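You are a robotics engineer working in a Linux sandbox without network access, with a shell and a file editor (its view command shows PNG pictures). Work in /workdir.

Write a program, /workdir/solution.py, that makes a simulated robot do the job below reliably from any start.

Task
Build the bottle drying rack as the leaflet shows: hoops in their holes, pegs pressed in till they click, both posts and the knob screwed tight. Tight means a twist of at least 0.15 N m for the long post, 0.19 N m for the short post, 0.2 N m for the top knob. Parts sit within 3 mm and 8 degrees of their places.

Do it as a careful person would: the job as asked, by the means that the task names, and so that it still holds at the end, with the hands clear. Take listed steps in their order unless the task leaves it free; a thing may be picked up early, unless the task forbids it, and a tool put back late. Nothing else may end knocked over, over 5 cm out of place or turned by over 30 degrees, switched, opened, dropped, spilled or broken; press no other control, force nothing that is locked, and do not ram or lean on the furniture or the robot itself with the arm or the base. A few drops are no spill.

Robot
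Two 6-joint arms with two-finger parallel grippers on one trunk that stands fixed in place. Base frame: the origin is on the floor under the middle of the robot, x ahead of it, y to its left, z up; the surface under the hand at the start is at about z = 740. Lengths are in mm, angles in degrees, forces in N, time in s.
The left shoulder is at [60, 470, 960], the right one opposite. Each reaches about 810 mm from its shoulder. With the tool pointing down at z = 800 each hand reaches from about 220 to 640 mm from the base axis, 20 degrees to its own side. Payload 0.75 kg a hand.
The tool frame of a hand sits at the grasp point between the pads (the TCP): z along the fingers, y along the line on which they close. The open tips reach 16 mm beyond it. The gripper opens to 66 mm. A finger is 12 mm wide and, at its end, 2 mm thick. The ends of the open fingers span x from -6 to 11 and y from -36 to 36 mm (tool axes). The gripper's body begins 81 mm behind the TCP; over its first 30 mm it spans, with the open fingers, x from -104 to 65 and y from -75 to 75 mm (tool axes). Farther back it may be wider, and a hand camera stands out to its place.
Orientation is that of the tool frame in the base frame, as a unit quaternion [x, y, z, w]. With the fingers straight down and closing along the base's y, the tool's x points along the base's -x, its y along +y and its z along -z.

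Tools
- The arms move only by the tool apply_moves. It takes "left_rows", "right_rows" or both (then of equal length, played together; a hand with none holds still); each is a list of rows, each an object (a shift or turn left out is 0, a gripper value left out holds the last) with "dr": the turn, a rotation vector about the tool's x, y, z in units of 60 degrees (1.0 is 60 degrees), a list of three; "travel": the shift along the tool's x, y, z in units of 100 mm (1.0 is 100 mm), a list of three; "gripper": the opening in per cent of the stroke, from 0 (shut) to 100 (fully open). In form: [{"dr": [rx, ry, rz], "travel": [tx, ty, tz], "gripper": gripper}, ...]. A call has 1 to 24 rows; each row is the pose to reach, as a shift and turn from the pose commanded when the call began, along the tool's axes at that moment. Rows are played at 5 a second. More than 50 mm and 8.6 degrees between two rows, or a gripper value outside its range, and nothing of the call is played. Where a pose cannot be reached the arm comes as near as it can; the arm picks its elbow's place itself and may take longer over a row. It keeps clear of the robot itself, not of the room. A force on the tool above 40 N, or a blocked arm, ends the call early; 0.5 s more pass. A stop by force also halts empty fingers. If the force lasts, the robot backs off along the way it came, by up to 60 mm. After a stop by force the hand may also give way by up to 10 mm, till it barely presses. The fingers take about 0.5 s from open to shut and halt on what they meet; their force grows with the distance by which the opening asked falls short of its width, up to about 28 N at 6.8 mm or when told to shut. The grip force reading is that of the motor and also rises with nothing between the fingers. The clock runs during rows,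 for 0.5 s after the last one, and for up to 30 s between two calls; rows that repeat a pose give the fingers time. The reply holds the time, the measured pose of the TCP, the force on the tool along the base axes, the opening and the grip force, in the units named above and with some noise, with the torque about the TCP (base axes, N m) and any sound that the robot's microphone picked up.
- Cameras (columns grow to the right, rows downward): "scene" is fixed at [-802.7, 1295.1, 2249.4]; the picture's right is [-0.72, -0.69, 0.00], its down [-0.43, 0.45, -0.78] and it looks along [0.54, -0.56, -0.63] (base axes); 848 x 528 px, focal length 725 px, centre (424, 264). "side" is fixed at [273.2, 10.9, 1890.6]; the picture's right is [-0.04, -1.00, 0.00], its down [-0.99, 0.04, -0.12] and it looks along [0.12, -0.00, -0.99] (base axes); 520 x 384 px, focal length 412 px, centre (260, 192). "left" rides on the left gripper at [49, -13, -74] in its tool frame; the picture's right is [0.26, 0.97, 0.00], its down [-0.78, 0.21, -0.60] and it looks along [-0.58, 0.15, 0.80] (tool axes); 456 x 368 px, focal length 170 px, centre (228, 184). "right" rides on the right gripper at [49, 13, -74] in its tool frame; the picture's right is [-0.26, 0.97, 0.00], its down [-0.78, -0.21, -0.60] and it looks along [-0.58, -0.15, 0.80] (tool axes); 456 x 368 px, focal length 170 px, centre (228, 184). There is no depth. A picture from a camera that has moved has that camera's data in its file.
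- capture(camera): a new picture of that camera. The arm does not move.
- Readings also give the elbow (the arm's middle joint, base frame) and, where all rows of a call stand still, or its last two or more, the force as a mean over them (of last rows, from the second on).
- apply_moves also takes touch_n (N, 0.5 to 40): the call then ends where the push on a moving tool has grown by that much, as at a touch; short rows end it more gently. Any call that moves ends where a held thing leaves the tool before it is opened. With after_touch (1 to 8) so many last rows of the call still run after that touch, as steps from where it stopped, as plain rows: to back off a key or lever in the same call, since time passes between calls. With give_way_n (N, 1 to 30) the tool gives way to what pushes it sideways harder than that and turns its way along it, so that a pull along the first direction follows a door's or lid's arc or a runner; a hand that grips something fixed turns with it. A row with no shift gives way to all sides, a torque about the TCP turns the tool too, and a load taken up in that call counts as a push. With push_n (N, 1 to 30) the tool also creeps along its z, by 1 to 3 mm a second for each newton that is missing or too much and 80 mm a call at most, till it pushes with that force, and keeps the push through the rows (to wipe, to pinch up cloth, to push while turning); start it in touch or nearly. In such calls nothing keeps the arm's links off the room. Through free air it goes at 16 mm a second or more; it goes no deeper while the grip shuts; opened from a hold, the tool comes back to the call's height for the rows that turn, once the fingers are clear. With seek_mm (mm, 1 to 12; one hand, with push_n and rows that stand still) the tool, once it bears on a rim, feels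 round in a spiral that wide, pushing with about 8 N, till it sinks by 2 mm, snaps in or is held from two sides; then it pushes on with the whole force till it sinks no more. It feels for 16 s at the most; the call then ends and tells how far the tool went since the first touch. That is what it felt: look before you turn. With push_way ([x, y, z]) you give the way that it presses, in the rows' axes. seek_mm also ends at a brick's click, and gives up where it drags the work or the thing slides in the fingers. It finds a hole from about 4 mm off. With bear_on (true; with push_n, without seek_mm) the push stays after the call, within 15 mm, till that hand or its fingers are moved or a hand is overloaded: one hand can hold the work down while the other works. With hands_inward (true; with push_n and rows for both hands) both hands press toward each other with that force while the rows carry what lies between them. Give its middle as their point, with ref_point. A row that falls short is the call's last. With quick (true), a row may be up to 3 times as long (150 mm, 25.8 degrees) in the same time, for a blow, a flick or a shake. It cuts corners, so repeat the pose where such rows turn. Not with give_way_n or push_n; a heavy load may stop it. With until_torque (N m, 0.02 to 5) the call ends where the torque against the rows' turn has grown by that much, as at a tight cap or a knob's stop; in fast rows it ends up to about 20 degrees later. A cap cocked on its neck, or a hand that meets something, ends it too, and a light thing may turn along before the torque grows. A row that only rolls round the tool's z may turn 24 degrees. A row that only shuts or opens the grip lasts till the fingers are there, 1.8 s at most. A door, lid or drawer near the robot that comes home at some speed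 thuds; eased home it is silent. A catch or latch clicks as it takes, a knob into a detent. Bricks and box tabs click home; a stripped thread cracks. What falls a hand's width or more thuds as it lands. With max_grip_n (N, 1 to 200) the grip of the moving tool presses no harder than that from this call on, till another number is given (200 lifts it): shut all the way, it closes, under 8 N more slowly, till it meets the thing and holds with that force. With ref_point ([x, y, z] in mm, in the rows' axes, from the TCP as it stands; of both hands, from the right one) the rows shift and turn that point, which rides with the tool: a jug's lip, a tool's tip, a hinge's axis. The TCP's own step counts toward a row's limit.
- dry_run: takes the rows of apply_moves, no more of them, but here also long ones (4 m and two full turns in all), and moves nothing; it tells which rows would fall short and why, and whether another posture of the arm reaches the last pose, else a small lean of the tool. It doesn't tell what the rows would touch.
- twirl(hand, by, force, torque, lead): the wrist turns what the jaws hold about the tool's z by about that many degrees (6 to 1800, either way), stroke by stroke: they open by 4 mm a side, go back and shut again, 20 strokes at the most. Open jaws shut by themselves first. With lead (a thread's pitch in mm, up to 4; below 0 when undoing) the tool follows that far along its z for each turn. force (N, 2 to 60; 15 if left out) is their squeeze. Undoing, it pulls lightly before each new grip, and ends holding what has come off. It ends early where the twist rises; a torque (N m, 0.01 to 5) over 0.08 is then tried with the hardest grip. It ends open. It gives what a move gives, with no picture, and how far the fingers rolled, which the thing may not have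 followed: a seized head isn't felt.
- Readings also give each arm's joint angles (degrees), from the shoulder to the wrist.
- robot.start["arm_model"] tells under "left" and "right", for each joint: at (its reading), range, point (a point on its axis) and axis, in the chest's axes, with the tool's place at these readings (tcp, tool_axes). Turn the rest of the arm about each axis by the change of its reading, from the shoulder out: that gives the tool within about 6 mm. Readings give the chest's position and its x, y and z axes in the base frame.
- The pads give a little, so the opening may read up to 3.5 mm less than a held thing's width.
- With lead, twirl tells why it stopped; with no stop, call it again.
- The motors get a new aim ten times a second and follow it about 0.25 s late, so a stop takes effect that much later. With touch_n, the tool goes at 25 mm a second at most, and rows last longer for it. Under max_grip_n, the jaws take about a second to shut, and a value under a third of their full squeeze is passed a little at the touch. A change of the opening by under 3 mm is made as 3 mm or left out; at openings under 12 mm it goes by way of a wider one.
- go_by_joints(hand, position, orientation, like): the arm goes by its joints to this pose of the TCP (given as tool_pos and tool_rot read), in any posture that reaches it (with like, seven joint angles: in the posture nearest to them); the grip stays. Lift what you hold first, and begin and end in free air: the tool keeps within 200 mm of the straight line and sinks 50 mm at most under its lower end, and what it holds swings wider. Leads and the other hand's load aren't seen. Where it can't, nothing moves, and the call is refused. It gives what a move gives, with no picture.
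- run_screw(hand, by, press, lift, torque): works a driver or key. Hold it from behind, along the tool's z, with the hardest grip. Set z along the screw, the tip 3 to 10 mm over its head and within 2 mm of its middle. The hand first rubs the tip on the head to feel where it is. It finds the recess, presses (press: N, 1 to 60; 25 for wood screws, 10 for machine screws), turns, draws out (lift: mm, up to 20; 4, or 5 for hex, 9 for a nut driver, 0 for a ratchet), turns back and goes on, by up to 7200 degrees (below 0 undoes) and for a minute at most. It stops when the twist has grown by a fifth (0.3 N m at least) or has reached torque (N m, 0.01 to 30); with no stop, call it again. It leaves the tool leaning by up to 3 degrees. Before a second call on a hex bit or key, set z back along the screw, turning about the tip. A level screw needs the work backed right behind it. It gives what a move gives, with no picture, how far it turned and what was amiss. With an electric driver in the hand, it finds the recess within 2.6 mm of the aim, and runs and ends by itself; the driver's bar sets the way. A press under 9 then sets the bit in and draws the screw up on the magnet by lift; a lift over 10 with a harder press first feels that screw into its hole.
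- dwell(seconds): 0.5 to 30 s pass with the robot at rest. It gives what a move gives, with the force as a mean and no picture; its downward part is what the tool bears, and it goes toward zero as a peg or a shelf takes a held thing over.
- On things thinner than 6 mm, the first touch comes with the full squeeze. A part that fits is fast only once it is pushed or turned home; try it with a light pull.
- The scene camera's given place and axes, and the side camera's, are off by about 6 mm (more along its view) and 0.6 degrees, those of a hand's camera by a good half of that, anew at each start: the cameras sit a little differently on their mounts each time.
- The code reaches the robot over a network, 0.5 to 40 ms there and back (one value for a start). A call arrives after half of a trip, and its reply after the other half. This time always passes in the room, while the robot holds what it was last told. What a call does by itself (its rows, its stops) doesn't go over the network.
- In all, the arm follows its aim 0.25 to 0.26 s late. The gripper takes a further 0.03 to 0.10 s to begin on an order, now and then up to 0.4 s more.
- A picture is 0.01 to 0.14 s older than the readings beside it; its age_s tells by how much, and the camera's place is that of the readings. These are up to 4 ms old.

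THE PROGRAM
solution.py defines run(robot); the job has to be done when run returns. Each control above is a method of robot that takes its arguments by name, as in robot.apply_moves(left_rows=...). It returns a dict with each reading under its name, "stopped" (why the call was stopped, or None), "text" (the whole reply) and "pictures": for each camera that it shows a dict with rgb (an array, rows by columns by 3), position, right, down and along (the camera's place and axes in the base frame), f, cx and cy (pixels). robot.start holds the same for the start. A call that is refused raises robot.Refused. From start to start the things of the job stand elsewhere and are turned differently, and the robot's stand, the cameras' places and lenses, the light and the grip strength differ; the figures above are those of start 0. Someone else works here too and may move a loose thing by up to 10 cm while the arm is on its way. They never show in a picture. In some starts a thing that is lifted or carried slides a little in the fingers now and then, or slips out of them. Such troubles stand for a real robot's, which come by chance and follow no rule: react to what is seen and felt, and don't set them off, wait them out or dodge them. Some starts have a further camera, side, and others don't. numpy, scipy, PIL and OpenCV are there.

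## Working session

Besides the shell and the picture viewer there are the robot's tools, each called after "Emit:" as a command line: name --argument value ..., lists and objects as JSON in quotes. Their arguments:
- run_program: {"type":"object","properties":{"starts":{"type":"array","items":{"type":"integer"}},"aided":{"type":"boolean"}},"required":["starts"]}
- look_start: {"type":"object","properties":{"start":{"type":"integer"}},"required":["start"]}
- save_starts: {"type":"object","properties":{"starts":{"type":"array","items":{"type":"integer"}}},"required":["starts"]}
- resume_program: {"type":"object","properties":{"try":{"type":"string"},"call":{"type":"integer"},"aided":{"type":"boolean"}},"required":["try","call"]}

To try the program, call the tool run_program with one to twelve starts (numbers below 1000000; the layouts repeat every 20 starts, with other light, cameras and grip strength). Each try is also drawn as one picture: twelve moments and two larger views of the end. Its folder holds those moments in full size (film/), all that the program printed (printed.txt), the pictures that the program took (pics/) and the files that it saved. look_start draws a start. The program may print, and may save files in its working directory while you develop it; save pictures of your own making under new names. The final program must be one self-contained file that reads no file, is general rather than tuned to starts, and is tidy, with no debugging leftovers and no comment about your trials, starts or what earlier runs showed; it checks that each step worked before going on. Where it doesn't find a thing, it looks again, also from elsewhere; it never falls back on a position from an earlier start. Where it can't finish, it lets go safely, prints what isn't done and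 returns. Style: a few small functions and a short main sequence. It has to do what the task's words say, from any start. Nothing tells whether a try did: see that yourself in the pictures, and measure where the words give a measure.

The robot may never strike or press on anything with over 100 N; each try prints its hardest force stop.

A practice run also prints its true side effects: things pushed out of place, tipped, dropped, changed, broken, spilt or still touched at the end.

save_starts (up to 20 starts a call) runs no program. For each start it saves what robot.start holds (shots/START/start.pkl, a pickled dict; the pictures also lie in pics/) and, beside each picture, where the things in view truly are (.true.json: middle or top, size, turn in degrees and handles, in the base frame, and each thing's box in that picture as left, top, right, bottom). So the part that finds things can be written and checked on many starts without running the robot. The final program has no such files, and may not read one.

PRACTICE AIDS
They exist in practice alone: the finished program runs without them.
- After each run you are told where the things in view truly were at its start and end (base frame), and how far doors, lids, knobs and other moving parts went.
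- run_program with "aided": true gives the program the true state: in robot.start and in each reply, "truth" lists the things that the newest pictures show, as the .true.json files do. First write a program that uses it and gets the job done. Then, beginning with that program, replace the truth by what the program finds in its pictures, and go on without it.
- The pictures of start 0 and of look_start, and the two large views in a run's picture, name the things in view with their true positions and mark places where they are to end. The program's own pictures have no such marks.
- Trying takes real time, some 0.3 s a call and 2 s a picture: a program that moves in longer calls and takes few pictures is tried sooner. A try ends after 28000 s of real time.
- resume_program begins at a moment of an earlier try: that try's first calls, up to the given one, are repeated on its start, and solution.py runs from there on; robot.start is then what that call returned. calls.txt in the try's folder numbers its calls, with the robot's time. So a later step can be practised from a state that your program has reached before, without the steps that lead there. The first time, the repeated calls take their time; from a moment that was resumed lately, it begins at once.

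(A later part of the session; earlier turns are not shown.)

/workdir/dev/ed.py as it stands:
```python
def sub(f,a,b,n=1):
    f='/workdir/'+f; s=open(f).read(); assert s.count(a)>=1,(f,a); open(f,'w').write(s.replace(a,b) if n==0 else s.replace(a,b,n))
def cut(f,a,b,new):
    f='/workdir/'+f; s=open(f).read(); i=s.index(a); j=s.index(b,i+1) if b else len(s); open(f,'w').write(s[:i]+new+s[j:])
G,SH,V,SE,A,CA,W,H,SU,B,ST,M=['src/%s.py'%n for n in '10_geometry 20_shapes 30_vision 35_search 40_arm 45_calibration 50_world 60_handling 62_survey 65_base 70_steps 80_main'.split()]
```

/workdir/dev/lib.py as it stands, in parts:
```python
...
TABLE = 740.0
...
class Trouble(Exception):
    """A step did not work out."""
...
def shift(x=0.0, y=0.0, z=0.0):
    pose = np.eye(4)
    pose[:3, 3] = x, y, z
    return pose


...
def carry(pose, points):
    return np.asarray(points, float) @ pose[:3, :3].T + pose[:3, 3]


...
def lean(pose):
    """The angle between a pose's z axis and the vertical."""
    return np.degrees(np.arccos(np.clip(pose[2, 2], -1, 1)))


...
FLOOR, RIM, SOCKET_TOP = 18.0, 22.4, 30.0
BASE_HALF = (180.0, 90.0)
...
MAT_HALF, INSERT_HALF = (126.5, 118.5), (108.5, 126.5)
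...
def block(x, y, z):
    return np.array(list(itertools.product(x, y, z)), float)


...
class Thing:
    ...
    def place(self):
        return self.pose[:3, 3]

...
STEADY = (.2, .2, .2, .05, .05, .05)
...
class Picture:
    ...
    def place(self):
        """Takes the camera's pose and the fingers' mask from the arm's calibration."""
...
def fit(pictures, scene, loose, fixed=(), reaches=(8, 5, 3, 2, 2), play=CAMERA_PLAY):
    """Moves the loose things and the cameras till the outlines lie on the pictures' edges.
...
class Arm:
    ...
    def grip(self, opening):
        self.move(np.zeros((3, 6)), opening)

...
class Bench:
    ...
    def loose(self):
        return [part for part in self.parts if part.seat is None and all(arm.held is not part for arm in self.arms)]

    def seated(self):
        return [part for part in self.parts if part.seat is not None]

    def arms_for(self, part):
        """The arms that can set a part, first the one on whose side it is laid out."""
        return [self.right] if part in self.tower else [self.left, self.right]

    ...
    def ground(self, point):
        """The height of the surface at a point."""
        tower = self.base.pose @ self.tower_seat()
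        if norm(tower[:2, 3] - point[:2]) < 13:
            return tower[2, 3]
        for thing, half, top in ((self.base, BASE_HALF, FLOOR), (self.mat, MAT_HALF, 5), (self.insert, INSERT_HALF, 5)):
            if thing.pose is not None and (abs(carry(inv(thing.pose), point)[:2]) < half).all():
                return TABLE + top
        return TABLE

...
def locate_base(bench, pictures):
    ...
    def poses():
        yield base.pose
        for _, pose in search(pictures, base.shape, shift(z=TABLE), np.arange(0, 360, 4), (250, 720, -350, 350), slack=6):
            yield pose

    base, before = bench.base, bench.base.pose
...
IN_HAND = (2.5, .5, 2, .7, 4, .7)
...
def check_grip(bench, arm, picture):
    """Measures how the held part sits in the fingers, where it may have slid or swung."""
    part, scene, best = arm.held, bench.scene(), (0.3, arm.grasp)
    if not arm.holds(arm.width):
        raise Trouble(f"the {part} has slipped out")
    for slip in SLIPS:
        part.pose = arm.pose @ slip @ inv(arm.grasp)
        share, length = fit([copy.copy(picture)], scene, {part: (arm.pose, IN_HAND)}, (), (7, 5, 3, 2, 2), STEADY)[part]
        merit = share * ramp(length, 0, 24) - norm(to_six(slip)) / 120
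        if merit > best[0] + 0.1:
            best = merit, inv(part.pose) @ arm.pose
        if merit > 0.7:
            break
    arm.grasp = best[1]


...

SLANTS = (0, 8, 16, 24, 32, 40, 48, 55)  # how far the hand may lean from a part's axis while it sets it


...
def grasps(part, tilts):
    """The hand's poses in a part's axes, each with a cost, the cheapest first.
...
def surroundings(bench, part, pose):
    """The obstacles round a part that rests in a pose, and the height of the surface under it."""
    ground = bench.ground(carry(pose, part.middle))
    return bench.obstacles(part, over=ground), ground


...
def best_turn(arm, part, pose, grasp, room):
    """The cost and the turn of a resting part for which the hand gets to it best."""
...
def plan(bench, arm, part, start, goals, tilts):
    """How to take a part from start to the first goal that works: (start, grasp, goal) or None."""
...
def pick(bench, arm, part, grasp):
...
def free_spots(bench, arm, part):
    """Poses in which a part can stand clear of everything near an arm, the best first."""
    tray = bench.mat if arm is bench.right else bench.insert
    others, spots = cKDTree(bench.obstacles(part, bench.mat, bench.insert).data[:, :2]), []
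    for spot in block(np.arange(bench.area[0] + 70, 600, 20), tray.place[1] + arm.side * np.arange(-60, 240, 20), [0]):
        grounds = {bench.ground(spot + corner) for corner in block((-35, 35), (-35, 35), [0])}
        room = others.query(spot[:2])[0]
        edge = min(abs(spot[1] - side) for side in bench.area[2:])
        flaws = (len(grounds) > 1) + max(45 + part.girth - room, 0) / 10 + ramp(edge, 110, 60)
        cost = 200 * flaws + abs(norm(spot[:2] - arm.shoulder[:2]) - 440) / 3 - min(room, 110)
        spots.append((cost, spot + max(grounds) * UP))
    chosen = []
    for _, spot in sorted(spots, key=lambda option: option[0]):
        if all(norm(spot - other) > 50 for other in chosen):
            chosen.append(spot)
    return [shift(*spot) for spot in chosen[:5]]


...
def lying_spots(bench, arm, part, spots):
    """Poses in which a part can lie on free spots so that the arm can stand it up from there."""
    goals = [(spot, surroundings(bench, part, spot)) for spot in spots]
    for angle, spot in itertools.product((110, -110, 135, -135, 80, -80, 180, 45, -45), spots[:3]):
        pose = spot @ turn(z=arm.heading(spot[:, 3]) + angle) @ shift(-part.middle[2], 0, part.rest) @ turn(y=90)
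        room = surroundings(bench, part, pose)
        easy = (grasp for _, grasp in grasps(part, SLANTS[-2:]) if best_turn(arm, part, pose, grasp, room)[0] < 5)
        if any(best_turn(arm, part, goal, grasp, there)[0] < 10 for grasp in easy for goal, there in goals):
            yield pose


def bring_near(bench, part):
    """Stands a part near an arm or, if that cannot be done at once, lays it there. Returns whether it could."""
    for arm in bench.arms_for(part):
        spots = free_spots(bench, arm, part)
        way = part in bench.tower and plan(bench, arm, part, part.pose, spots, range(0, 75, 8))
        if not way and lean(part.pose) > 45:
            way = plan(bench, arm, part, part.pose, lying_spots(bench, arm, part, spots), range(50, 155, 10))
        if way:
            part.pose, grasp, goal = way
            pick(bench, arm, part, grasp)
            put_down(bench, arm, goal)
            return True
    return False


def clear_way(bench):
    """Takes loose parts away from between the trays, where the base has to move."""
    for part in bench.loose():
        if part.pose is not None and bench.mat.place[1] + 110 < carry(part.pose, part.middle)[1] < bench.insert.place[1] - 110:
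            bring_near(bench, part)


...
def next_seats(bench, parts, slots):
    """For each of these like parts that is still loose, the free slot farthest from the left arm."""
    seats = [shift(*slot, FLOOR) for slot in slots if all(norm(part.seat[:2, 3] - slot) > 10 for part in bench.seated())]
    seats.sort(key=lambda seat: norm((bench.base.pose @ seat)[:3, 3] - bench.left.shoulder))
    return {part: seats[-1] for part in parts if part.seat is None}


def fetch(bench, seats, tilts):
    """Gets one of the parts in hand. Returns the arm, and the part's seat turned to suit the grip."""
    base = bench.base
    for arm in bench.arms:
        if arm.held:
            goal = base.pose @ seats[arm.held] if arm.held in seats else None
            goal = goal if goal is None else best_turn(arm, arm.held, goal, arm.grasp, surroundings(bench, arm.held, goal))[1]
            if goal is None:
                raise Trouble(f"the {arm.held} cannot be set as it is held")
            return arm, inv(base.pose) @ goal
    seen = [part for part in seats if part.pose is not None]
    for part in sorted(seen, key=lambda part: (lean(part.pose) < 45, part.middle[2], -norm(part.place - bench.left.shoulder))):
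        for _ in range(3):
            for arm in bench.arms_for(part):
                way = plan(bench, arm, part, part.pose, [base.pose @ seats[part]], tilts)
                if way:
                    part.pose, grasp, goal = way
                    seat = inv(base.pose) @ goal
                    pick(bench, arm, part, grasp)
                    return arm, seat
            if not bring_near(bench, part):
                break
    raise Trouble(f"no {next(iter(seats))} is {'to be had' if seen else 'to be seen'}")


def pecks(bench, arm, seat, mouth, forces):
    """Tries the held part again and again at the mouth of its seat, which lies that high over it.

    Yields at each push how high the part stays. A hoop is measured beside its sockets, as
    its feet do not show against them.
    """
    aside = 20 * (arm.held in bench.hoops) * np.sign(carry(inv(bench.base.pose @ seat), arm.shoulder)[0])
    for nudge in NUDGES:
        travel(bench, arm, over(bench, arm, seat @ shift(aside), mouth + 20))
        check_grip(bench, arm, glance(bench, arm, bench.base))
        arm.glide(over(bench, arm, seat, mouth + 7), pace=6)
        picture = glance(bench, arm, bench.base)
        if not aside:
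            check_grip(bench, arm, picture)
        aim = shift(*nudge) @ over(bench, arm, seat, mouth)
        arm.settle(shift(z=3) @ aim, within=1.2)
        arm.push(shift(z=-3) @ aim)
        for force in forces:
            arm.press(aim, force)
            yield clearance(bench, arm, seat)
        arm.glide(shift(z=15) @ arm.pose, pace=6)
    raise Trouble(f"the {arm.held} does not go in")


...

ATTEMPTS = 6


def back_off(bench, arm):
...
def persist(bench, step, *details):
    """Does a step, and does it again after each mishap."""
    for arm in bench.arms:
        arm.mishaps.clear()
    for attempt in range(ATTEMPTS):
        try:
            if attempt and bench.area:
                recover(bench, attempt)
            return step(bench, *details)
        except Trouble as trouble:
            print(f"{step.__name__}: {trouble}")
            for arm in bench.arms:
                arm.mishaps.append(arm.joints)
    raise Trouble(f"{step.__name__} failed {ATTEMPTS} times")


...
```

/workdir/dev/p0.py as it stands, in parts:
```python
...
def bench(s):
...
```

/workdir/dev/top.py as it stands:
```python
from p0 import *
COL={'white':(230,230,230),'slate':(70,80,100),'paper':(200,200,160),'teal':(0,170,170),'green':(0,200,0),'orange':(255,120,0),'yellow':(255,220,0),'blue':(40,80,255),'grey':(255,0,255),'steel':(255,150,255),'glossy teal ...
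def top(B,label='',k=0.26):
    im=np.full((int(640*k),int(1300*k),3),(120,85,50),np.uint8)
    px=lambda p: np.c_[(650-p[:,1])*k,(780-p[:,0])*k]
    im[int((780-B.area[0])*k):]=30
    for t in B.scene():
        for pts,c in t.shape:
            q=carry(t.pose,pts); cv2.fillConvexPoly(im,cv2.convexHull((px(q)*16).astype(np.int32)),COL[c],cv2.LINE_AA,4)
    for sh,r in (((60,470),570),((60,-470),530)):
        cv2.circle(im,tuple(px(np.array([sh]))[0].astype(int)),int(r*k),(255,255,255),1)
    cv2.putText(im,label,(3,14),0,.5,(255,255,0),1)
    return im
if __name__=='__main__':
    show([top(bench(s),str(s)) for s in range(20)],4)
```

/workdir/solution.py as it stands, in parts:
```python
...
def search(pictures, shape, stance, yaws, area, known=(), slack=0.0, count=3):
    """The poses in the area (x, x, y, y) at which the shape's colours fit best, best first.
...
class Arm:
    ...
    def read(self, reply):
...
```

```bash
cd /workdir; cat src/35_search.py src/40_arm.py src/45_calibration.py; cat dev/build.py dev/t0.py
```

```text
GRID = 3.0
ALIKE = {"grey": ["white"], "paper": ["white"], "orange": ["yellow"], "glossy teal": ["teal", "green"]}


def probes(shape):
    """Points that should show the shape's colours, with their weights."""
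    found = []
    for points, colour in shape:
        middle = (points.min(0) + points.max(0)) / 2
        if colour in FLAT:
            for spot in block(*[np.linspace(-1, 1, 4)] * 2, [0]):
                edge, rim = middle * (1, 1, 0) + spot * (points - middle).max(0), np.trunc(spot)
                found.append((edge - 10 * rim + (0, 0, middle[2]), colour, 0.5))
                found += [(edge + 10 * rim, "wood", 0.3)] * int(rim.any())
        elif colour != "steel":
            axis = np.linalg.svd(points - middle, full_matrices=False)[2][0]
            count = int(((points - middle) @ axis).max() / 12)
            found += [(middle + axis * 10 * i, colour, 1.0) for i in range(-count, count + 1)]
    return found


def layer(views, colour, height, xs, ys, slack):
    """Seen from above: how well each place at that height has the colour, in all views."""
    places = np.stack(np.broadcast_arrays(xs[None], ys[:, None], height), axis=2)
    total, count = 0.02, 0.1
    for picture, free in views:
        seen = carry(inv(picture.pose), places)
        pixels = picture.pixels(seen)
        inside = (abs(pixels - picture.centre) < picture.centre).all(2) & (seen[..., 2] > 40)
        weight = inside * sample(free, pixels) * ramp(norm(seen, axis=2), 900, 300)
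        total, count = total + weight * sample(picture.tint(colour), pixels), count + weight
    wide = 2 * int(slack / GRID) + 1
    view = (total / count).astype(np.float32)
    if colour in ("grey", "orange"):
        view = cv2.morphologyEx(view, cv2.MORPH_TOPHAT, np.ones((17, 17)))
    return cv2.GaussianBlur(cv2.dilate(np.minimum(view, 1), np.ones((wide, wide))), (0, 0), 0.7 + slack / GRID / 2)


def search(pictures, shape, stance, yaws, area, known=(), slack=0.0, count=3):
    """The poses in the area (x, x, y, y) at which the shape's colours fit best, best first.

    Where known things of a like colour cover the pictures, these do not count.
    """
    alike = {"paper", *(colour for _, colour in shape), *ALIKE.get(shape[0][1], ())}
    known = [Thing(t.name, [piece for piece in t.shape if piece[1] in alike], t.pose) for t in known]
    views = [(picture, np.float32((paint(picture, known)[0] < 0) & ~picture.room)) for picture in pictures]
    marks = [(carry(stance, point), colour, weight) for point, colour, weight in probes(shape)]
    border = int(max(norm(mark[0][:2]) for mark in marks) / GRID) + 2
    xs, ys = (np.arange(low - border * GRID, high + border * GRID, GRID) for low, high in (area[:2], area[2:]))
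    rows, columns = len(ys) - 2 * border, len(xs) - 2 * border
    layers, scores = {}, np.zeros((len(yaws), rows, columns), np.float32)
    for point, colour, weight in marks:
        key = colour, 4 * round(point[2] / 4)
        if key not in layers:
            layers[key] = layer(views, *key, xs, ys, slack)
        for score, yaw in zip(scores, yaws):
            x, y = np.round(carry(turn(z=yaw), point)[:2] / GRID).astype(int) + border
            score += weight * layers[key][y:y + rows, x:x + columns]
    best, found = scores.max(0) / sum(mark[2] for mark in marks), []
    for _ in range(count):
        y, x = np.unravel_index(best.argmax(), best.shape)
        pose = shift(xs[x + border], ys[y + border]) @ turn(z=yaws[scores[:, y, x].argmax()]) @ stance
        found.append((float(best[y, x]), pose))
        cv2.circle(best, (int(x), int(y)), 8, -1, -1)
    return found


# ------------------------------------------------------------------ arms

UPPER_ARM, FOREARM, HAND = 305.9, 300.0, 199.7
JOINT_RANGE = np.array([(-170, 170), (-88, 81), (24, 160), (-150, 150), (12, 122), (-170, 170)])
JOINT_FRICTION = np.array([0.36, 0.72, 0.47, 0.1, 0.12, 0.38])
JOINT_STIFFNESS = np.array([1.0, 4.3, 4.6, 1.0, 1.6, 0.3])  # N m for each degree
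MOUNTS = {"left": (48.5, -13, -73.5, -31.15, -24.0, 72.42),
          "right": (48.5, 13, -73.5, -25.68, -33.35, 100.82)}
STAND = (195.0, 842.0)  # the front and the top of the robot's own stand
JAW_ROOM = 16.0


class Arm:
    """One arm. Poses given to it and read from it are true ones, once it is calibrated."""

    def __init__(self, robot, name):
        self.robot, self.name = robot, name
        self.side = 1 if name == "left" else -1
        self.shoulder = np.add(robot.start["chest position"], robot.start["arm_model"][name]["point"][1])
        self.offsets = np.zeros(6)
        self.mount = to_pose(MOUNTS[name])
        self.cast = 0.0         # the camera's colour cast
        self.held = self.grasp = self.width = None
        self.snaps = 0          # the clicks that it has heard
        self.mishaps = []       # the postures in which the present step went wrong
        self.home = shift(300, 440 * self.side, 1030) @ downward(0)
        self.read(robot.start)
        self.command = self.joints + self.sag(self.joints)

    def forward(self, joints):
        waist, shoulder, elbow, twist, pitch, roll = joints
        return (shift(*self.shoulder) @ turn(z=waist) @ turn(y=shoulder) @ shift(z=UPPER_ARM)
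                @ turn(y=elbow) @ shift(z=FOREARM) @ turn(z=twist) @ turn(y=pitch)
                @ shift(z=HAND) @ turn(z=roll))

    def inverse(self, pose):
        wrist = pose[:3, 3] - HAND * pose[:3, 2] - self.shoulder
        bend = (wrist @ wrist - UPPER_ARM ** 2 - FOREARM ** 2) / (2 * UPPER_ARM * FOREARM)
        elbow = np.arccos(np.clip(bend, -1, 1))
        shoulder = (np.arctan2(norm(wrist[:2]), wrist[2])
                    - np.arctan2(FOREARM * np.sin(elbow), UPPER_ARM + FOREARM * np.cos(elbow)))
        arm = [bearing(wrist), np.degrees(shoulder), np.degrees(elbow)]
        hand = (turn(z=arm[0]) @ turn(y=arm[1] + arm[2]))[:3, :3].T @ pose[:3, :3]
        return np.r_[arm, bearing(hand[:, 2]), lean(hand), bearing(hand[2] * [-1, 1, 0])]

    def posture(self, pose):
        """The joint readings at which the hand is truly in a pose."""
        return self.inverse(pose) - self.offsets

    def true_pose(self, joints):
        return self.forward(joints + self.offsets)

    @property
    def pose(self):
        return self.true_pose(self.joints)

    def camera(self, joints):
        return self.true_pose(joints) @ self.mount

    def reaches(self, pose, margin=0.0):
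        joints = self.posture(pose)
        return bool(((joints > JOINT_RANGE[:, 0] + margin) & (joints < JOINT_RANGE[:, 1] - margin)).all()
                    and (carry(self.forward(joints), BODY_SKIN[::8])[:, ::2] > STAND).any(1).all())

    def heading(self, point):
        return bearing(np.subtract(point[:2], self.shoulder[:2]))

    def read(self, reply):
        pose = shift(*reply[self.name + "_tool_pos"])
        pose[:3, :3] = Rotation.from_quat(reply[self.name + "_tool_rot"]).as_matrix()
        self.joints = self.inverse(pose)
        self.opening = reply[self.name + "_opening"]
        self.force = np.array(reply[self.name + "_contact_force"])
        self.twist = reply[self.name + "_torque"][2]
        self.reply = reply
        self.snaps += "snap" in str(reply.get("heard"))

    def call(self, control, **arguments):
        try:
            self.read(getattr(self.robot, control)(**arguments))
        except self.robot.Refused as reason:
            raise Trouble(f"the {self.name} arm refused {control}: {reason}")
        return self.reply

    def move(self, steps, gripper=None, **limit):
        """Plays steps (shift and turn from the commanded pose). Returns whether the limit ended them."""
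        rows = [{"travel": (step[:3] / 100).tolist(), "dr": (step[3:] / 60).tolist()} for step in steps]
        if gripper is not None:
            rows[0]["gripper"] = 100 * min(gripper / STROKE, 1)
        stopped = self.call("apply_moves", **{self.name + "_rows": rows}, **limit)["stopped"]
        self.command = self.inverse(self.forward(self.command) @ to_pose(steps[-1]))
        if stopped:
            self.command = self.joints + self.sag(self.joints)
            if not limit:
                raise Trouble(f"the {self.name} arm {stopped}")
        return bool(stopped)

    @staticmethod
    def sag(joints):
        """How far the command has to lead each joint to bear the arm's weight."""
        upper, fore, hand = np.sin(np.radians(np.cumsum(joints[[1, 2, 4]])))
        return -np.array([0, 1.1 * upper + 0.5 * fore, 0.55 * fore + 0.2 * hand, 0, 0.4 * hand, 0])

    def lead(self):
        """The part of the command's lead that friction accounts for."""
        return np.clip(self.command - self.joints - self.sag(self.joints), -JOINT_FRICTION, JOINT_FRICTION)

    def play(self, poses, gripper=None, force=0.0):
        """Aims at the poses in turn, leading each joint by its sag, its friction and a push downward."""
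        joints, lead = self.joints, self.lead()
        levers = [self.pose[2, 3] - self.true_pose(joints + step)[2, 3] for step in np.eye(6)]
        push = force * np.degrees(levers) / 1000 / JOINT_STIFFNESS
        aims = [self.forward(self.command)]
        for target in map(self.posture, poses):
            moving = abs(target - joints) > 0.06
            lead = np.where(moving, np.sign(target - joints) * JOINT_FRICTION, lead)
            joints = np.where(moving, target, joints)
            aims += line(aims[-1], self.forward(joints + self.sag(joints) + lead + push), 49, 8.4)
        for first in range(0, len(aims) - 1, 24):
            self.move([to_six(inv(aims[first]) @ aim) for aim in aims[first + 1:first + 25]], gripper)

    def run(self, poses, gripper=None):
        """Goes through poses in free air and eases to a halt."""
        poses = [self.pose, *poses]
        poses[-1:] = [between(poses[-2], poses[-1], share) for share in (.65, .93, 1, 1)]
        self.play(poses[1:], gripper)
        self.command = self.joints + self.sag(self.joints) + self.lead()

    def glide(self, goal, pace=30.0, gripper=None):
        self.run(line(self.pose, goal, pace), gripper)

    def settle(self, goal, within=1.5):
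        """Goes to a pose, and again while the TCP, or the foot of what it holds, is off it."""
        point = inv(self.grasp)[:, 3] if self.held else (0, 0, 0, 1)
        for tries in range(5):
            self.glide(goal, pace=6)
            miss, touching = (self.pose - goal)[:3] @ point, norm(self.force) > 12
            if (tries or touching) and norm(miss) > 7:
                raise Trouble(f"the {self.name} hand is held up")
            if touching or norm(miss * (1, 1, 0.4)) < within:
                break

    def push(self, goal):
        """Aims slowly at a pose. What is in the way is pressed with about 1.3 N for each mm."""
        self.play(line(self.pose, goal, 2.5) + [goal])

    def press(self, over, force):
        """Presses straight down with a force, keeping right over or under a pose."""
        self.play([shift(z=self.pose[2, 3] - over[2, 3] - 1) @ over] * 3, force=force)

    def relax(self):
        """Stops pressing."""
        self.play([self.pose] * 2)

    def roll(self, angle, pace=23.0, **limit):
        steps = np.linspace(0, [0, 0, 0, 0, 0, angle], int(abs(angle) / pace) + 2)[1:]
        return self.move(steps, **limit)

    def grip(self, opening):
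        self.move(np.zeros((3, 6)), opening)

    def holds(self, width):
        return abs(self.opening + 1 - width) < 3

    def look(self):
        return Picture(self.robot.capture(camera=self.name)["pictures"][self.name], self)


# ------------------------------------------------------------------ calibration

def view_pose(arm, target, height, roll=0.0, tilt=0.0):
    """A pose that high over the target, from which the camera sees it clear of the fingers."""
    for tilt in np.arange(tilt, 50, 5):
        distance = height / np.cos(np.radians(tilt))
        pose = shift(*target) @ downward(arm.heading(target), tilt, roll) @ shift(distance / 12, 0, -distance)
        if arm.reaches(pose, margin=10):
            return pose
    raise Trouble(f"the {arm.name} arm cannot look at {np.round(target)}")


def sight_fingers(arm, pictures):
    """Finds the camera's place on the hand from the fingers, which all pictures share."""
    blend = Picture({**pictures[0].data, "rgb": np.mean([picture.rgb for picture in pictures], axis=0)}, arm)
    blend.pose, blend.blind = arm.mount, np.zeros_like(blend.blind)
    pieces = [(piece, "black") for piece in finger_pieces(pictures[0].opening)]
    tips, roots = Thing("tips", pieces[:2], np.eye(4)), Thing("roots", pieces[2:], np.eye(4))
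    quality = fit([blend], [tips, roots], {}, [tips], (16, 12, 8, 5, 3, 2, 2), (4, 4, 8, .5, .5, .5))
    if quality[tips][0] < 0.6:
        raise Trouble(f"the {arm.name} camera does not show the fingers")
    arm.mount = blend.pose
    return blend, np.concatenate([piece for piece, _ in tips.shape])


def sight_base(picture, base):
    """Finds the base in one picture and poses the camera to agree. Returns where it seems to be."""
    for _, pose in search([picture], base.shape, shift(z=TABLE), np.arange(0, 360, 4),
                          (250, 720, -300, 300), slack=6, count=2):
        seen, trial = Thing(base.name, base.shape, pose), copy.copy(picture)
        share, length = fit([trial], [seen], {}, [seen], (12, 10, 8, 5, 3, 2, 2), (20, 20, 20, 4, 4, 4))[seen]
        if share > 0.7 and length > 180:
            base.pose = pose if base.pose is None else base.pose
            picture.pose = base.pose @ inv(pose) @ trial.pose
            return pose[:3, 3]
    return None


def gather_views(arm, base):
    """Pictures of the base from all sorts of postures."""
    views, target = [], None
    guesses = itertools.cycle([(450, 30), (520, 60), (400, -40), (500, -80)])
    postures = [(300, 0, 0), (210, 60, 0), (280, 100, 10), (200, 15, 30), (210, -50, 0), (280, -90, 0)]
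    for height, roll, tilt in postures * 2:
        if target is None:
            height, (x, y) = 300, next(guesses) * np.array([1, arm.side])
        else:
            x, y = min(target[0], 520), target[1]
        arm.glide(view_pose(arm, (x, y, TABLE), height, -arm.side * roll, tilt))
        picture = arm.look()
        seen = sight_base(picture, base)
        if seen is not None:
            views.append(picture)
            target = seen
        if len(views) == len(postures):
            break
    if len(views) < 4:
        raise Trouble(f"the {arm.name} camera does not find the rack base")
    return views


def solve_offsets(views, fingers, scene):
    """Fits the joints' offsets and the cameras' mounts to views that agree with the scene."""
    marks = np.array([carry(thing.pose, points.mean(0)) for thing in scene for points, _ in thing.shape])
    sightings = []
    for view in views:
        seen = carry(inv(view.pose), marks)
        near = (abs(view.pixels(seen) - view.centre) < view.centre).all(1) & (norm(seen, axis=1) < 650)
        sightings.append((view, marks[near], view.pixels(seen[near])))

    def misses(guess):
        move = shift(*guess[:2]) @ turn(z=guess[2])
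        found = [guess[:3] / 100]
        for (arm, (blend, tips)), own in zip(fingers.items(), guess[3:].reshape(-1, 12)):
            arm.offsets, arm.mount = own[:6], blend.pose @ to_pose(own[6:])
            found += [own / np.repeat([3, 3, 3, 0.6], 3),
                      blend.pixels(carry(inv(arm.mount), tips)) - blend.project(tips)]
        for view, points, pixels in sightings:
            found.append(view.pixels(carry(inv(view.arm.camera(view.joints)) @ move, points)) - pixels)
        return np.concatenate([part.ravel() for part in found])

    best = least_squares(misses, np.zeros(3 + 12 * len(fingers)), loss="soft_l1", f_scale=0.7).x
    quality = np.median(abs(misses(best)))
    for thing in scene:
        thing.pose = shift(*best[:2]) @ turn(z=best[2]) @ thing.pose
    return quality


"""build.py [test.py]: joins src/ into solution.py; with a test file, adds the dev hooks and that file."""
import sys,glob
code=''.join(open(f).read() for f in sorted(glob.glob('/workdir/src/*.py')))
open('/workdir/dev/lib.py','w').write(code)
if len(sys.argv)>1:
    code+='\n'+open('/workdir/dev/hooks.py').read()+'\n'+open(sys.argv[1]).read()
open('/workdir/solution.py','w').write(code)
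```

```bash
cd /workdir; python3 dev/build.py; awk 'length>118 {print FILENAME": "FNR": "length}' src/*.py; python3 - <<'E'
import ast,re,collections
s=open('solution.py').read(); t=ast.parse(s)
names=[]
for n in ast.walk(t):
    if isinstance(n,(ast.FunctionDef,ast.ClassDef)): names.append(n.name)
for n in t.body:
    if isinstance(n,ast.Assign):
        for x in ast.walk(n.targets[0]):
            if isinstance(x,ast.Name): names.append(x.id)
for n in ast.walk(t):
    if isinstance(n,ast.Attribute) and isinstance(n.ctx,ast.Store): names.append(n.attr)
for n in sorted(set(names)):
    c=len(re.findall(r'\b%s\b'%n,s))
    if c<=2 and (c==1 or not re.search(r'def %s\b'%n,s) and n.upper()!=n): print(n,c)
print(sorted([(n.end_lineno-n.lineno+1,n.name) for n in ast.walk(t) if isinstance(n,ast.FunctionDef)])[-12:])
E
python3 -m pyflakes solution.py 2>&1 | head; grep -n "\.thing\b" solution.py; cat dev/hooks.py dev/t0.py
```

```text
src/50_world.py: 83: 120
src/50_world.py: 134: 122
src/60_handling.py: 95: 120
src/60_handling.py: 222: 119
src/60_handling.py: 280: 127
src/70_steps.py: 20: 121
src/70_steps.py: 31: 126
src/70_steps.py: 36: 127
Bench 2
__repr__ 1
girth 2
hsv 2
[(20, 'straighten_hoops'), (21, 'gather_views'), (21, 'match'), (22, 'free_space'), (22, 'pecks'), (23, 'fetch'), (23, 'stroke'), (23, 'travel'), (24, 'pull_grip'), (25, 'solve_offsets'), (27, 'search'), (31, 'fit')]
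python3.13: No module named pyflakes
32:        self.thing = thing
import pickle, time, traceback, sys
np.set_printoptions(precision=1,suppress=True,linewidth=200)
_LOGF=[None]; _R=[None]; _DEPTH=[0]
def log(*a):
    if _LOGF[0] is None: _LOGF[0]=open('log.txt','w')
    r=_R[0]
    print('%4d %5.0f'%(len(r.calls)-1,r.t) if r else '',' '*_DEPTH[0],*a,file=_LOGF[0],flush=True)
class Rec:
    """records calls"""
    def __init__(s,robot):
        s._r=robot; s.start=robot.start; s.Refused=robot.Refused; s.calls=[('start',{},robot.start)]; s.truth=robot.start.get('truth'); s.t=0; s.known={}; _R[0]=s
    def __getattr__(s,n):
        def f(**k):
            r=getattr(s._r,n)(**k); s.calls.append((n,k,r)); s.t=r.get('t',s.t)
            if r.get('truth'): s.truth=r['truth']
            h=[l for l in r.get('text','').split('\n') if 'heard' in l]
            h+=[l[-90:] for l in r.get('text','').split('\n') if 'out of reach' in l]
            if h or r.get('stopped'): log('!!',h,r.get('stopped'))
            return r
        return f
    def save(s): pickle.dump(s.calls,open('log.pkl','wb'))
def xyw(pose): return np.r_[pose[:3,3],bearing(pose[:,0]),lean(pose)]
def _spy(name,before=None,after=None,cls=None):
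    f=getattr(cls,name) if cls else globals()[name]
    def g(*a,**k):
        t0=time.process_time()
        if before: m=before(*a,**k); m is None or log(name,m)
        _DEPTH[0]+=1
        try: r=f(*a,**k)
        except Trouble as e:
            _DEPTH[0]-=1
            if not hasattr(e,'told'): e.told=1; log('TROUBLE in',name,e)
            raise
        _DEPTH[0]-=1
        if after:
            m=after(r,*a,**k); dt=time.process_time()-t0
            m is None or log(name,'->',m,'cpu%.0f'%dt if dt>4 else '')
        return r
    g.__name__=name
    if cls: setattr(cls,name,g)
    else: globals()[name]=g
def _tr(name): return [(t['centre'],t['yaw'],t['tilt']) for t in (_R[0].truth or []) if name.split()[-1] in t['name'] and name.split()[0] in t['name']]
def _near(bench,part):
    c=[t for t in _tr(part.name)]
    return min(c,key=lambda t:norm(np.subtract(t[0][:2],part.place[:2]))) if c and part.pose is not None else c
def _st(a): return 'F %s T %.2f open %.1f'%(a.force,a.twist,a.opening)
_fit=fit; _last={'fit':''}
def fit(pictures,scene,loose,*a,**k):
    b={t:t.pose for t in loose}; r=_fit(pictures,scene,loose,*a,**k)
    _last['fit']=' '.join('%s %.2f/%d d%s'%(t.name,*r[t],np.r_[t.pose[:3,3]-b[t][:3,3],norm(to_six(inv(b[t])@t.pose)[3:])]) for t in loose)
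    return r
_glance=glance
def glance(*a,**k):
    try: return _glance(*a,**k)
    finally: log('glance',_last.get('fit'))
_seat={}
def _err(a):
    if not a.held or 'seat' not in _seat: return ''
    return 'foot %s'%((a.pose@inv(a.grasp))[:3,3]-(_seat['bench'].base.pose@_seat['seat'])[:3,3])
def _pk(bench,arm,seat,*a): _seat.update(bench=bench,seat=seat); return arm.held.name
def snap(B):
    T=[B.base,B.leaflet,B.mat,B.insert,*B.parts]
    return dict(poses=[t.pose for t in T],seats=[p.seat for p in B.parts],area=B.area,arms={a.name:(a.offsets,a.mount,a.cast,B.parts.index(a.held) if a.held else None,a.grasp) for a in (B.left,B.right)})
_S={}; _B=[None]
_spy('__init__',lambda b,r:_B.__setitem__(0,b),None,Bench)
_spy('look',lambda a:_S.__setitem__(len(_R[0].calls),snap(_B[0])),None,Arm)
_spy('locate_parts',None,lambda r,b,P:'%s base %s'%([(p.name,None if p.pose is None else xyw(p.pose).round()) for p in b.loose() if p.pose is None or lean(p.pose)>10],xyw(b.base.pose)))
_spy('best_pulls',None,lambda r,b,n:(n,xyw(b.base.pose),overreach(b,flat(b.base.place),flat(b.base.pose[:,0])),len(r)))
_spy('drag',lambda b,a,g,m:(a.name,carry(g,(3,0,12)),np.round(m),'tilt %.0f'%(180-lean(g))),lambda r,b,a,g,m:(xyw(b.base.pose),_last['fit'],_tr('rack base')))
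_spy('pick',lambda b,a,p,g:(a.name,p.name,xyw(p.pose),'tilt %.0f'%(180-lean(g)),g[:3,3].round()),lambda r,b,a,p,g:_st(a))
_spy('grip',lambda a,o:None if o else ('tips',carry(a.pose,[(3,a.opening/2,16),(3,-a.opening/2,16)])[:,2]),None,Arm)
_spy('bring_near',None,lambda r,b,p:(p.name,r) if p.pose is not None and lean(p.pose)>45 or r else None)
_spy('pecks',_pk)
def _crowns():
    b=_tr('rack base')
    return b and [(n[0],wrap(t[1]-b[0][1],90)) for n in('yellow crown','blue crown') for t in _tr(n) if t[0][2]>860]
def _hoops(): return [t[2] for t in _tr('hoop')]
_spy('misfit',None,lambda r,b,p,s,P:(p.name,s[0,3],None if r is None else (to_six(r),'mid %.1f'%carry(r,p.middle)[0]),_last['fit'].split()[-5 if 0 else len(p.name.split())],_hoops() if 'hoop' in p.name else _crowns()))
_spy('pinch',lambda b,h,e:h.seat[0,3])
_spy('let_go',lambda a:(_err(a),_st(a)) if a.held and a.held.seat is not None else None)
_spy('play',None,lambda r,a,P,*x,**k:(_err(a),_st(a)) if a.held and a.held.seat is not None else None,Arm)
_spy('move',None,lambda r,a,S,*x,**k:'step q6 %.0f '%a.joints[5]+_st(a) if len(S)==3 and S[0][5]==5 else None,Arm)
_spy('seen_height',None,lambda r,b,a:'%.1f'%(r-(a.pose@inv(a.grasp))[2,3]))
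_spy('is_fast',None,lambda r,b,a:r)
_spy('hunt',None,lambda r,b,p,P:None if r[0]>.66 and lean(r[1])<10 else (p.name,'%.2f'%r[0],r[1] is None or xyw(r[1]).round(),_tr(p.name)))
_spy('stroke',None,lambda r,b,p:'%.2f'%r)
_spy('push',lambda a,g:_err(a),lambda r,a,g:_err(a)+_st(a),Arm)
_spy('press',None,lambda r,a,g,f:'%g '%f+_err(a)+_st(a),Arm)
_g=[0]
_spy('check_grip',lambda b,a,p:_g.__setitem__(0,a.grasp),lambda r,b,a,p:(_last['fit'],'slid',to_six(_g[0]@inv(a.grasp))[[0,1,2]],'%.0f'%lean(_g[0]@inv(a.grasp))))
_spy('put_down',lambda b,a,p:xyw(p),lambda r,b,a,p:'done')
_spy('roll',None,lambda r,a,ang,*x,**k:'%.0f %s q6 %.0f '%(ang,r,a.joints[5])+_err(a)+_st(a) if k else None,Arm)
_spy('travel'); _spy('plan',None,lambda r,*a:'none' if r is None else None)
_spy('recover',lambda b,n:n,lambda r,b,n:'ok')
_spy('screw_on',lambda b,p:p.name,lambda r,b,p:(_B[0].right.look() and _tr(p.name),_crowns(),_tr('rack base')))
for _n in ('set_hoop','press_peg','set_crown','start_thread','survey','count_parts','straighten_hoops'): _spy(_n,None,lambda r,*a:'ok')
_run=run
def run(robot):
    robot=Rec(robot)
    try: _run(robot); log('END')
    except Exception: log(traceback.format_exc()); print('CRASH')
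    finally: robot.save(); pickle.dump(_S,open('snaps.pkl','wb'))
```

```bash
cd /workdir; cat > dev/e.py <<'E'
from ed import *
sub(G,'''        self.thing = thing
''','')
sub(SE,'GRID = 3.0','''# ------------------------------------------------------------------ searching by colour

GRID = 3.0''')
sub(W,'''        for thing, half, top in ((self.base, BASE_HALF, FLOOR), (self.mat, MAT_HALF, 5), (self.insert, INSERT_HALF, 5)):
''','''        floors = (self.base, BASE_HALF, FLOOR), (self.mat, MAT_HALF, 5), (self.insert, INSERT_HALF, 5)
        for thing, half, top in floors:
''')
sub(W,'''        for _, pose in search(pictures, base.shape, shift(z=TABLE), np.arange(0, 360, 4), (250, 720, -350, 350), slack=6):
''','''        for _, pose in search(pictures, base.shape, shift(z=TABLE), np.arange(0, 360, 4),
                              (250, 720, -350, 350), slack=6):
''')
sub(H,'''        share, length = fit([copy.copy(picture)], scene, {part: (arm.pose, IN_HAND)}, (), (7, 5, 3, 2, 2), STEADY)[part]
''','''        loose = {part: (arm.pose, IN_HAND)}
        share, length = fit([copy.copy(picture)], scene, loose, (), (7, 5, 3, 2, 2), STEADY)[part]
''')
sub(H,'''    for spot in block(np.arange(bench.area[0] + 70, 600, 20), tray.place[1] + arm.side * np.arange(-60, 240, 20), [0]):
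''','''    xs, ys = np.arange(bench.area[0] + 70, 600, 20), tray.place[1] + arm.side * np.arange(-60, 240, 20)
    for spot in block(xs, ys, [0]):
''')
sub(H,'''    for part in bench.loose():
        if part.pose is not None and bench.mat.place[1] + 110 < carry(part.pose, part.middle)[1] < bench.insert.place[1] - 110:
''','''    right, left = bench.mat.place[1] + 110, bench.insert.place[1] - 110
    for part in bench.loose():
        if part.pose is not None and right < carry(part.pose, part.middle)[1] < left:
''')
sub(ST,'''    seats = [shift(*slot, FLOOR) for slot in slots if all(norm(part.seat[:2, 3] - slot) > 10 for part in bench.seated())]
''','''    taken = [part.seat[:2, 3] for part in bench.seated()]
    seats = [shift(*slot, FLOOR) for slot in slots if all(norm(place - slot) > 10 for place in taken)]
''')
cut(ST,'def fetch(','def pecks(','''def seat_as_held(bench, arm, seats):
    """The seat of the part that is already in a hand, turned to suit the grip."""
    part = arm.held
    if part in seats:
        goal = bench.base.pose @ seats[part]
        _, goal = best_turn(arm, part, goal, arm.grasp, surroundings(bench, part, goal))
        if goal is not None:
            return inv(bench.base.pose) @ goal
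    raise Trouble(f"the {part} cannot be set as it is held")


def fetch(bench, seats, tilts):
    """Gets one of the parts in hand. Returns the arm, and the part's seat turned to suit the grip."""
    def order(part):
        return lean(part.pose) < 45, part.middle[2], -norm(part.place - bench.left.shoulder)

    for arm in bench.arms:
        if arm.held:
            return arm, seat_as_held(bench, arm, seats)
    seen = [part for part in seats if part.pose is not None]
    for part in sorted(seen, key=order):
        for _ in range(3):
            for arm in bench.arms_for(part):
                way = plan(bench, arm, part, part.pose, [bench.base.pose @ seats[part]], tilts)
                if way:
                    part.pose, grasp, goal = way
                    seat = inv(bench.base.pose) @ goal
                    pick(bench, arm, part, grasp)
                    return arm, seat
            if not bring_near(bench, part):
                break
    raise Trouble(f"no {next(iter(seats))} is {'to be had' if seen else 'to be seen'}")


''')
sub(M,'''ATTEMPTS = 6
''','''ATTEMPTS = 6
MISHAPS = (Trouble, ValueError, LookupError, TypeError, cv2.error)  # a useless picture can upset a fit
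''')
sub(M,'except Trouble as trouble:','except MISHAPS as trouble:',0)
import re,glob
fs=sorted(glob.glob('/workdir/src/*.py'))
for f in fs:
    s=open(f).read().strip('\n'); s=re.sub(r'\n{4,}','\n\n\n',s)
    open(f,'w').write(s+('\n' if f==fs[-1] else '\n\n\n'))
E
(cd dev; python3 e.py); python3 dev/build.py dev/t0.py; cd dev;  (timeout 575 python3 p3.py 0 30 > p3a.txt &  timeout 575 python3 p3.py 30 30 > p3b.txt; wait); cat p3a.txt p3b.txt | cut -c1-130
```

```text
 0 k7 z5 g [520. 246.  10.] Lg90/95 >LY Lg48/94 2s
 1 k4 z5 o [425. 322. -90.] Lo55/79 4s
 2 k7 z0 g [ 549.  180. -153.] Lg70/39 >LY Lg48/98 9s
 3 k7 z5 g [397. 199. -96.] Lg100/131 >LY Lg48/135 15s
 4 k6 z5 g [362. 276. -11.] D Lg55/97 2s
 5 k6 z18 g [365.  66. -72.] Rg55/134 5s
 6 k4 z5 o [ 338.  257. -117.] Lo48/80 1s
 7 k8 z5 g [479. 257. -73.] Lg55/70 2s
 8 k6 z0 g [592.  26.  32.] TROUBLE no green peg i 98s
 9 k3 z5 o [ 363.  194. -102.] D Lo55/57 3s
10 k6 z5 g [ 422.  223. -175.] Lg110/66 >LY Lg55/131 4s
11 k1 z5 h [312. 319. 127.] TROUBLE no hoop is to  4s
12 k5 z5 o [353. 434. 169.] Lo100/76 >LY Lo48/76 3s
13 k8 z0 g [543. 195.  28.] TROUBLE no green peg i 13s
14 k1 z0 h [ 330.  142. -129.] Lh90/45s >LY Lh48/46 23s
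15 k8 z5 g [535. 438. 165.] Lg55/134 2s
16 k4 z5 o [ 512.  291. -136.] Lo55/79 4s
17 k6 z0 g [ 451.  133. -175.] Lg100/131 >LY Lg55/97 6s
18 k8 z5 g [434. 323. -28.] Lg48/94 1s
19 k5 z5 o [477. 241. 112.] Lo110/33 >LY Lo48/80 21s
20 k8 z5 g [ 481.  290. -110.] Lg55/42 1s
21 k2 z5 h [472. 458.  80.] Lh90/45s >LY Lh48/48 1s
22 k6 z5 g [433. 175. 140.] D D Lg55/134 4s
23 k0 z0 h [ 335.  118. -165.] Lh100/44s >LY Lh55/46 7s
24 k3 z18 o [317.  96. 164.] Lo90/77 >LY Lo48/76 1s
25 k4 z5 o [415. 162.   1.] D D Lo120/74 >LY Lo48/76 11s
26 k7 z5 g [ 473.  215. -162.] D D D Lg48/131 8s
27 k0 z0 h [331. 100. 106.] Rh100/44s >LY Rh90/45s >LY Rh90/45s >LY Rh90/45s >LY Rh90/45s >LY Rh90/45s >LY Rh90/45s >LY Rh90/45s >
28 k5 z5 o [474. 244. -24.] Lo110/33 >LY Lo55/76 9s
29 k8 z5 g [535. 299. -20.] Lg90/132 >LY Lg48/135 5s
30 k0 z0 h [252. 165. -78.] TROUBLE no hoop is to  7s
31 k4 z5 o [ 415.  355. -116.] Lo55/35 34s
32 k7 z5 g [ 444.  253. -113.] Lg55/42 3s
33 k7 z5 g [517. 269. 144.] Lg90/68 >LY Lg55/134 5s
34 k0 z0 h [363. 217. 140.] Lh90/25s >LY Lh48/46 18s
35 k0 z18 h [418. -31.  28.] TROUBLE no hoop is to  14s
36 k3 z5 o [ 498.  228. -123.] Lo55/56 4s
37 k1 z0 h [234. 131. 115.] Rh110/23s >LY Rh90/45s >LY Rh90/45s >LY Rh90/45s >LY Rh90/45s >LY Rh90/45s >LY TROUBLE no hoop is to  
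38 k2 z5 h [320. 339. -95.] TROUBLE no hoop is to  2s
39 k8 z5 g [ 529.  242. -151.] Lg55/134 5s
40 k5 z5 o [ 416.  306. -111.] Lo55/35 1s
41 k5 z5 o [411. 344. -54.] Lo55/78 4s
42 k0 z5 h [361. 196. -87.] TROUBLE no hoop is to  7s
43 k4 z5 o [ 410.  235. -149.] Lo55/57 9s
44 k6 z0 g [471. 259.  -8.] Lg90/132 >LY Lg48/94 2s
45 k8 z5 g [513. 217. 147.] Lg55/134 4s
46 k4 z5 o [449. 339. -24.] Lo90/33 >LY Lo55/57 7s
47 k0 z0 h [ 319.  126. -175.] Lh90/25s >LY Lh48/46 3s
48 k1 z0 h [400.  75.  90.] Lh70/45s >LY Lh80/45s >LY Lh80/45s >LY Lh80/45s >LY Lh70/45s >LY Lh90/45s >LY Lh90/45s >LY TROUBLE no 
49 k0 z0 h [ 336.  137. -177.] TROUBLE no hoop is to  13s
50 k7 z5 g [503. 273. 145.] Lg120/92 >LY Lg48/94 3s
51 k3 z5 o [342. 382. 152.] Lo100/54 >LY Lo48/76 2s
52 k8 z5 g [475. 364. 179.] Lg55/97 2s
53 k6 z5 g [352. 204. 176.] Lg55/97 1s
54 k2 z5 h [380. 307. -27.] Lh90/45 >LY Lh55/46 32s
55 k8 z5 g [481. 329. 177.] Lg48/135 3s
56 k3 z5 o [409. 289. 126.] Lo48/76 4s
57 k0 z0 h [259.  84. -18.] Rh80/45s >LY Rh90/45s >LY Rh90/45s >LY Rh90/45s >LY Rh90/45s >LY Rh90/45s >LY Rh90/45s >LY Rh90/45s >L
58 k4 z5 o [ 448.  344. -170.] Lo55/79 1s
59 k7 z5 g [480. 283.  88.] Lg110/132 >LY Lg55/134 9s
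```

```bash
cd /workdir; cat > dev/e.py <<'E'
from ed import *
sub(H,'''    goals = [(spot, surroundings(bench, part, spot)) for spot in spots]
''','')
sub(H,'''        easy = (grasp for _, grasp in grasps(part, SLANTS[-2:]) if best_turn(arm, part, pose, grasp, room)[0] < 5)
        if any(best_turn(arm, part, goal, grasp, there)[0] < 10 for grasp in easy for goal, there in goals):
''','''        easy = any(best_turn(arm, part, pose, grasp, room)[0] < 5 for _, grasp in grasps(part, SLANTS[-2:]))
        if easy and (part not in bench.tower or plan(bench, arm, part, pose, spots, RAISING)):
''')
sub(H,'spots, range(0, 75, 8))','spots, RAISING)')
sub(H,'spots), range(50, 155, 10))','spots), SHIFTING)')
sub(H,'''SLANTS = (0, 8, 16, 24, 32, 40, 48, 55)  # how far the hand may lean from a part's axis while it sets it
''','''# How far the hand may lean from a part's axis to set it on the base, to stand it up and to shift it as it lies.
SLANTS, RAISING, SHIFTING = (0, 8, 16, 24, 32, 40, 48, 55), range(0, 75, 8), range(50, 155, 10)
''')
E
(cd dev; python3 e.py); python3 dev/build.py dev/t0.py; cd dev;  (timeout 575 python3 p2.py 4 7 8 12 14 17 > p3a.txt &  (for s in 11 27 30 35 37 38 42 49 57; do timeout 575 python3 p3.py $s 1; done) > p3b.txt; wait); cat p3a.txt p3b.txt | cut -c1-170
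```

```text
 4 dr0 [0 0 0] h16 h0 h0 o0 o0 o0 g0/95 g0/95 g0/95 l0 y0 s100/46 >LY s64/49 >up s0/47 b0 t0 4s
 7 s90/47 >LY dl24 dr12 [ 0 35  0] h16 h8 h8 dr0 dl12 [84  0  0] o8 o0 o0 g24/95 g8/95 g0/95 l0 y0 s64/49 >up s0/47 b0 t0 9s
 8 t0 >up dr24 dr0 dr24 dr0 [  0 152   0] h16 h16 h8 dr0 dr24 dr0 dr12 dr24 [159  32   0] o16 o0 o0 g32/95 g16/95 g8/95 l0 y0 s120/42 >LY s56/32 >up s0/47 b0 t0 16s
12 s90f/47 >LY dr0 [1 0 0] h16 h0 h0 o0 o0 o0 g0/95 g0/95 g0/95 l0 y0 s64/50 >up s0/47 b0 t0 6s
14 dl0 dr24 [ 1  5 26] h24 h8 h8 dr12 dl0 [76  0  0] o0 o0 o0 g16/95 g0/95 g0/95 l0 y0 s120/5 >LY s56f/52 >up s0/47 b0 t0 103s
17 dr0 dl0 dr0 [ 0 13  0] h16 h8 h8 dr0 dl0 [116   0   0] o8 o0 o0 g24/95 g8/95 g0/95 l0 y0 s100/46 >LY s64/50 >up s0/47 b0 t0 12s
11 k1 z5 h [312. 319. 127.] Lh100/24s >LY Lh48/46 1s
27 k0 z0 h [331. 100. 106.] Lh90/45s >LY Lh48/46 1s
30 k0 z0 h [252. 165. -78.] Lh70/45s >LY Lh48/46 0s
35 k0 z18 h [418. -31.  28.] Lh100/44s >LY Lh48/46 2s
37 k1 z0 h [234. 131. 115.] Lh100/24s >LY Lh48/46 0s
38 k2 z5 h [320. 339. -95.] Lh60/47s >LY Lh48/46 1s
42 k0 z5 h [361. 196. -87.] Lh60/47s >LY Lh48/46 1s
49 k0 z0 h [ 336.  137. -177.] Lh80/45 >LY Lh55/46 2s
57 k0 z0 h [259.  84. -18.] Lh70/45s >LY Lh48/46 0s
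```

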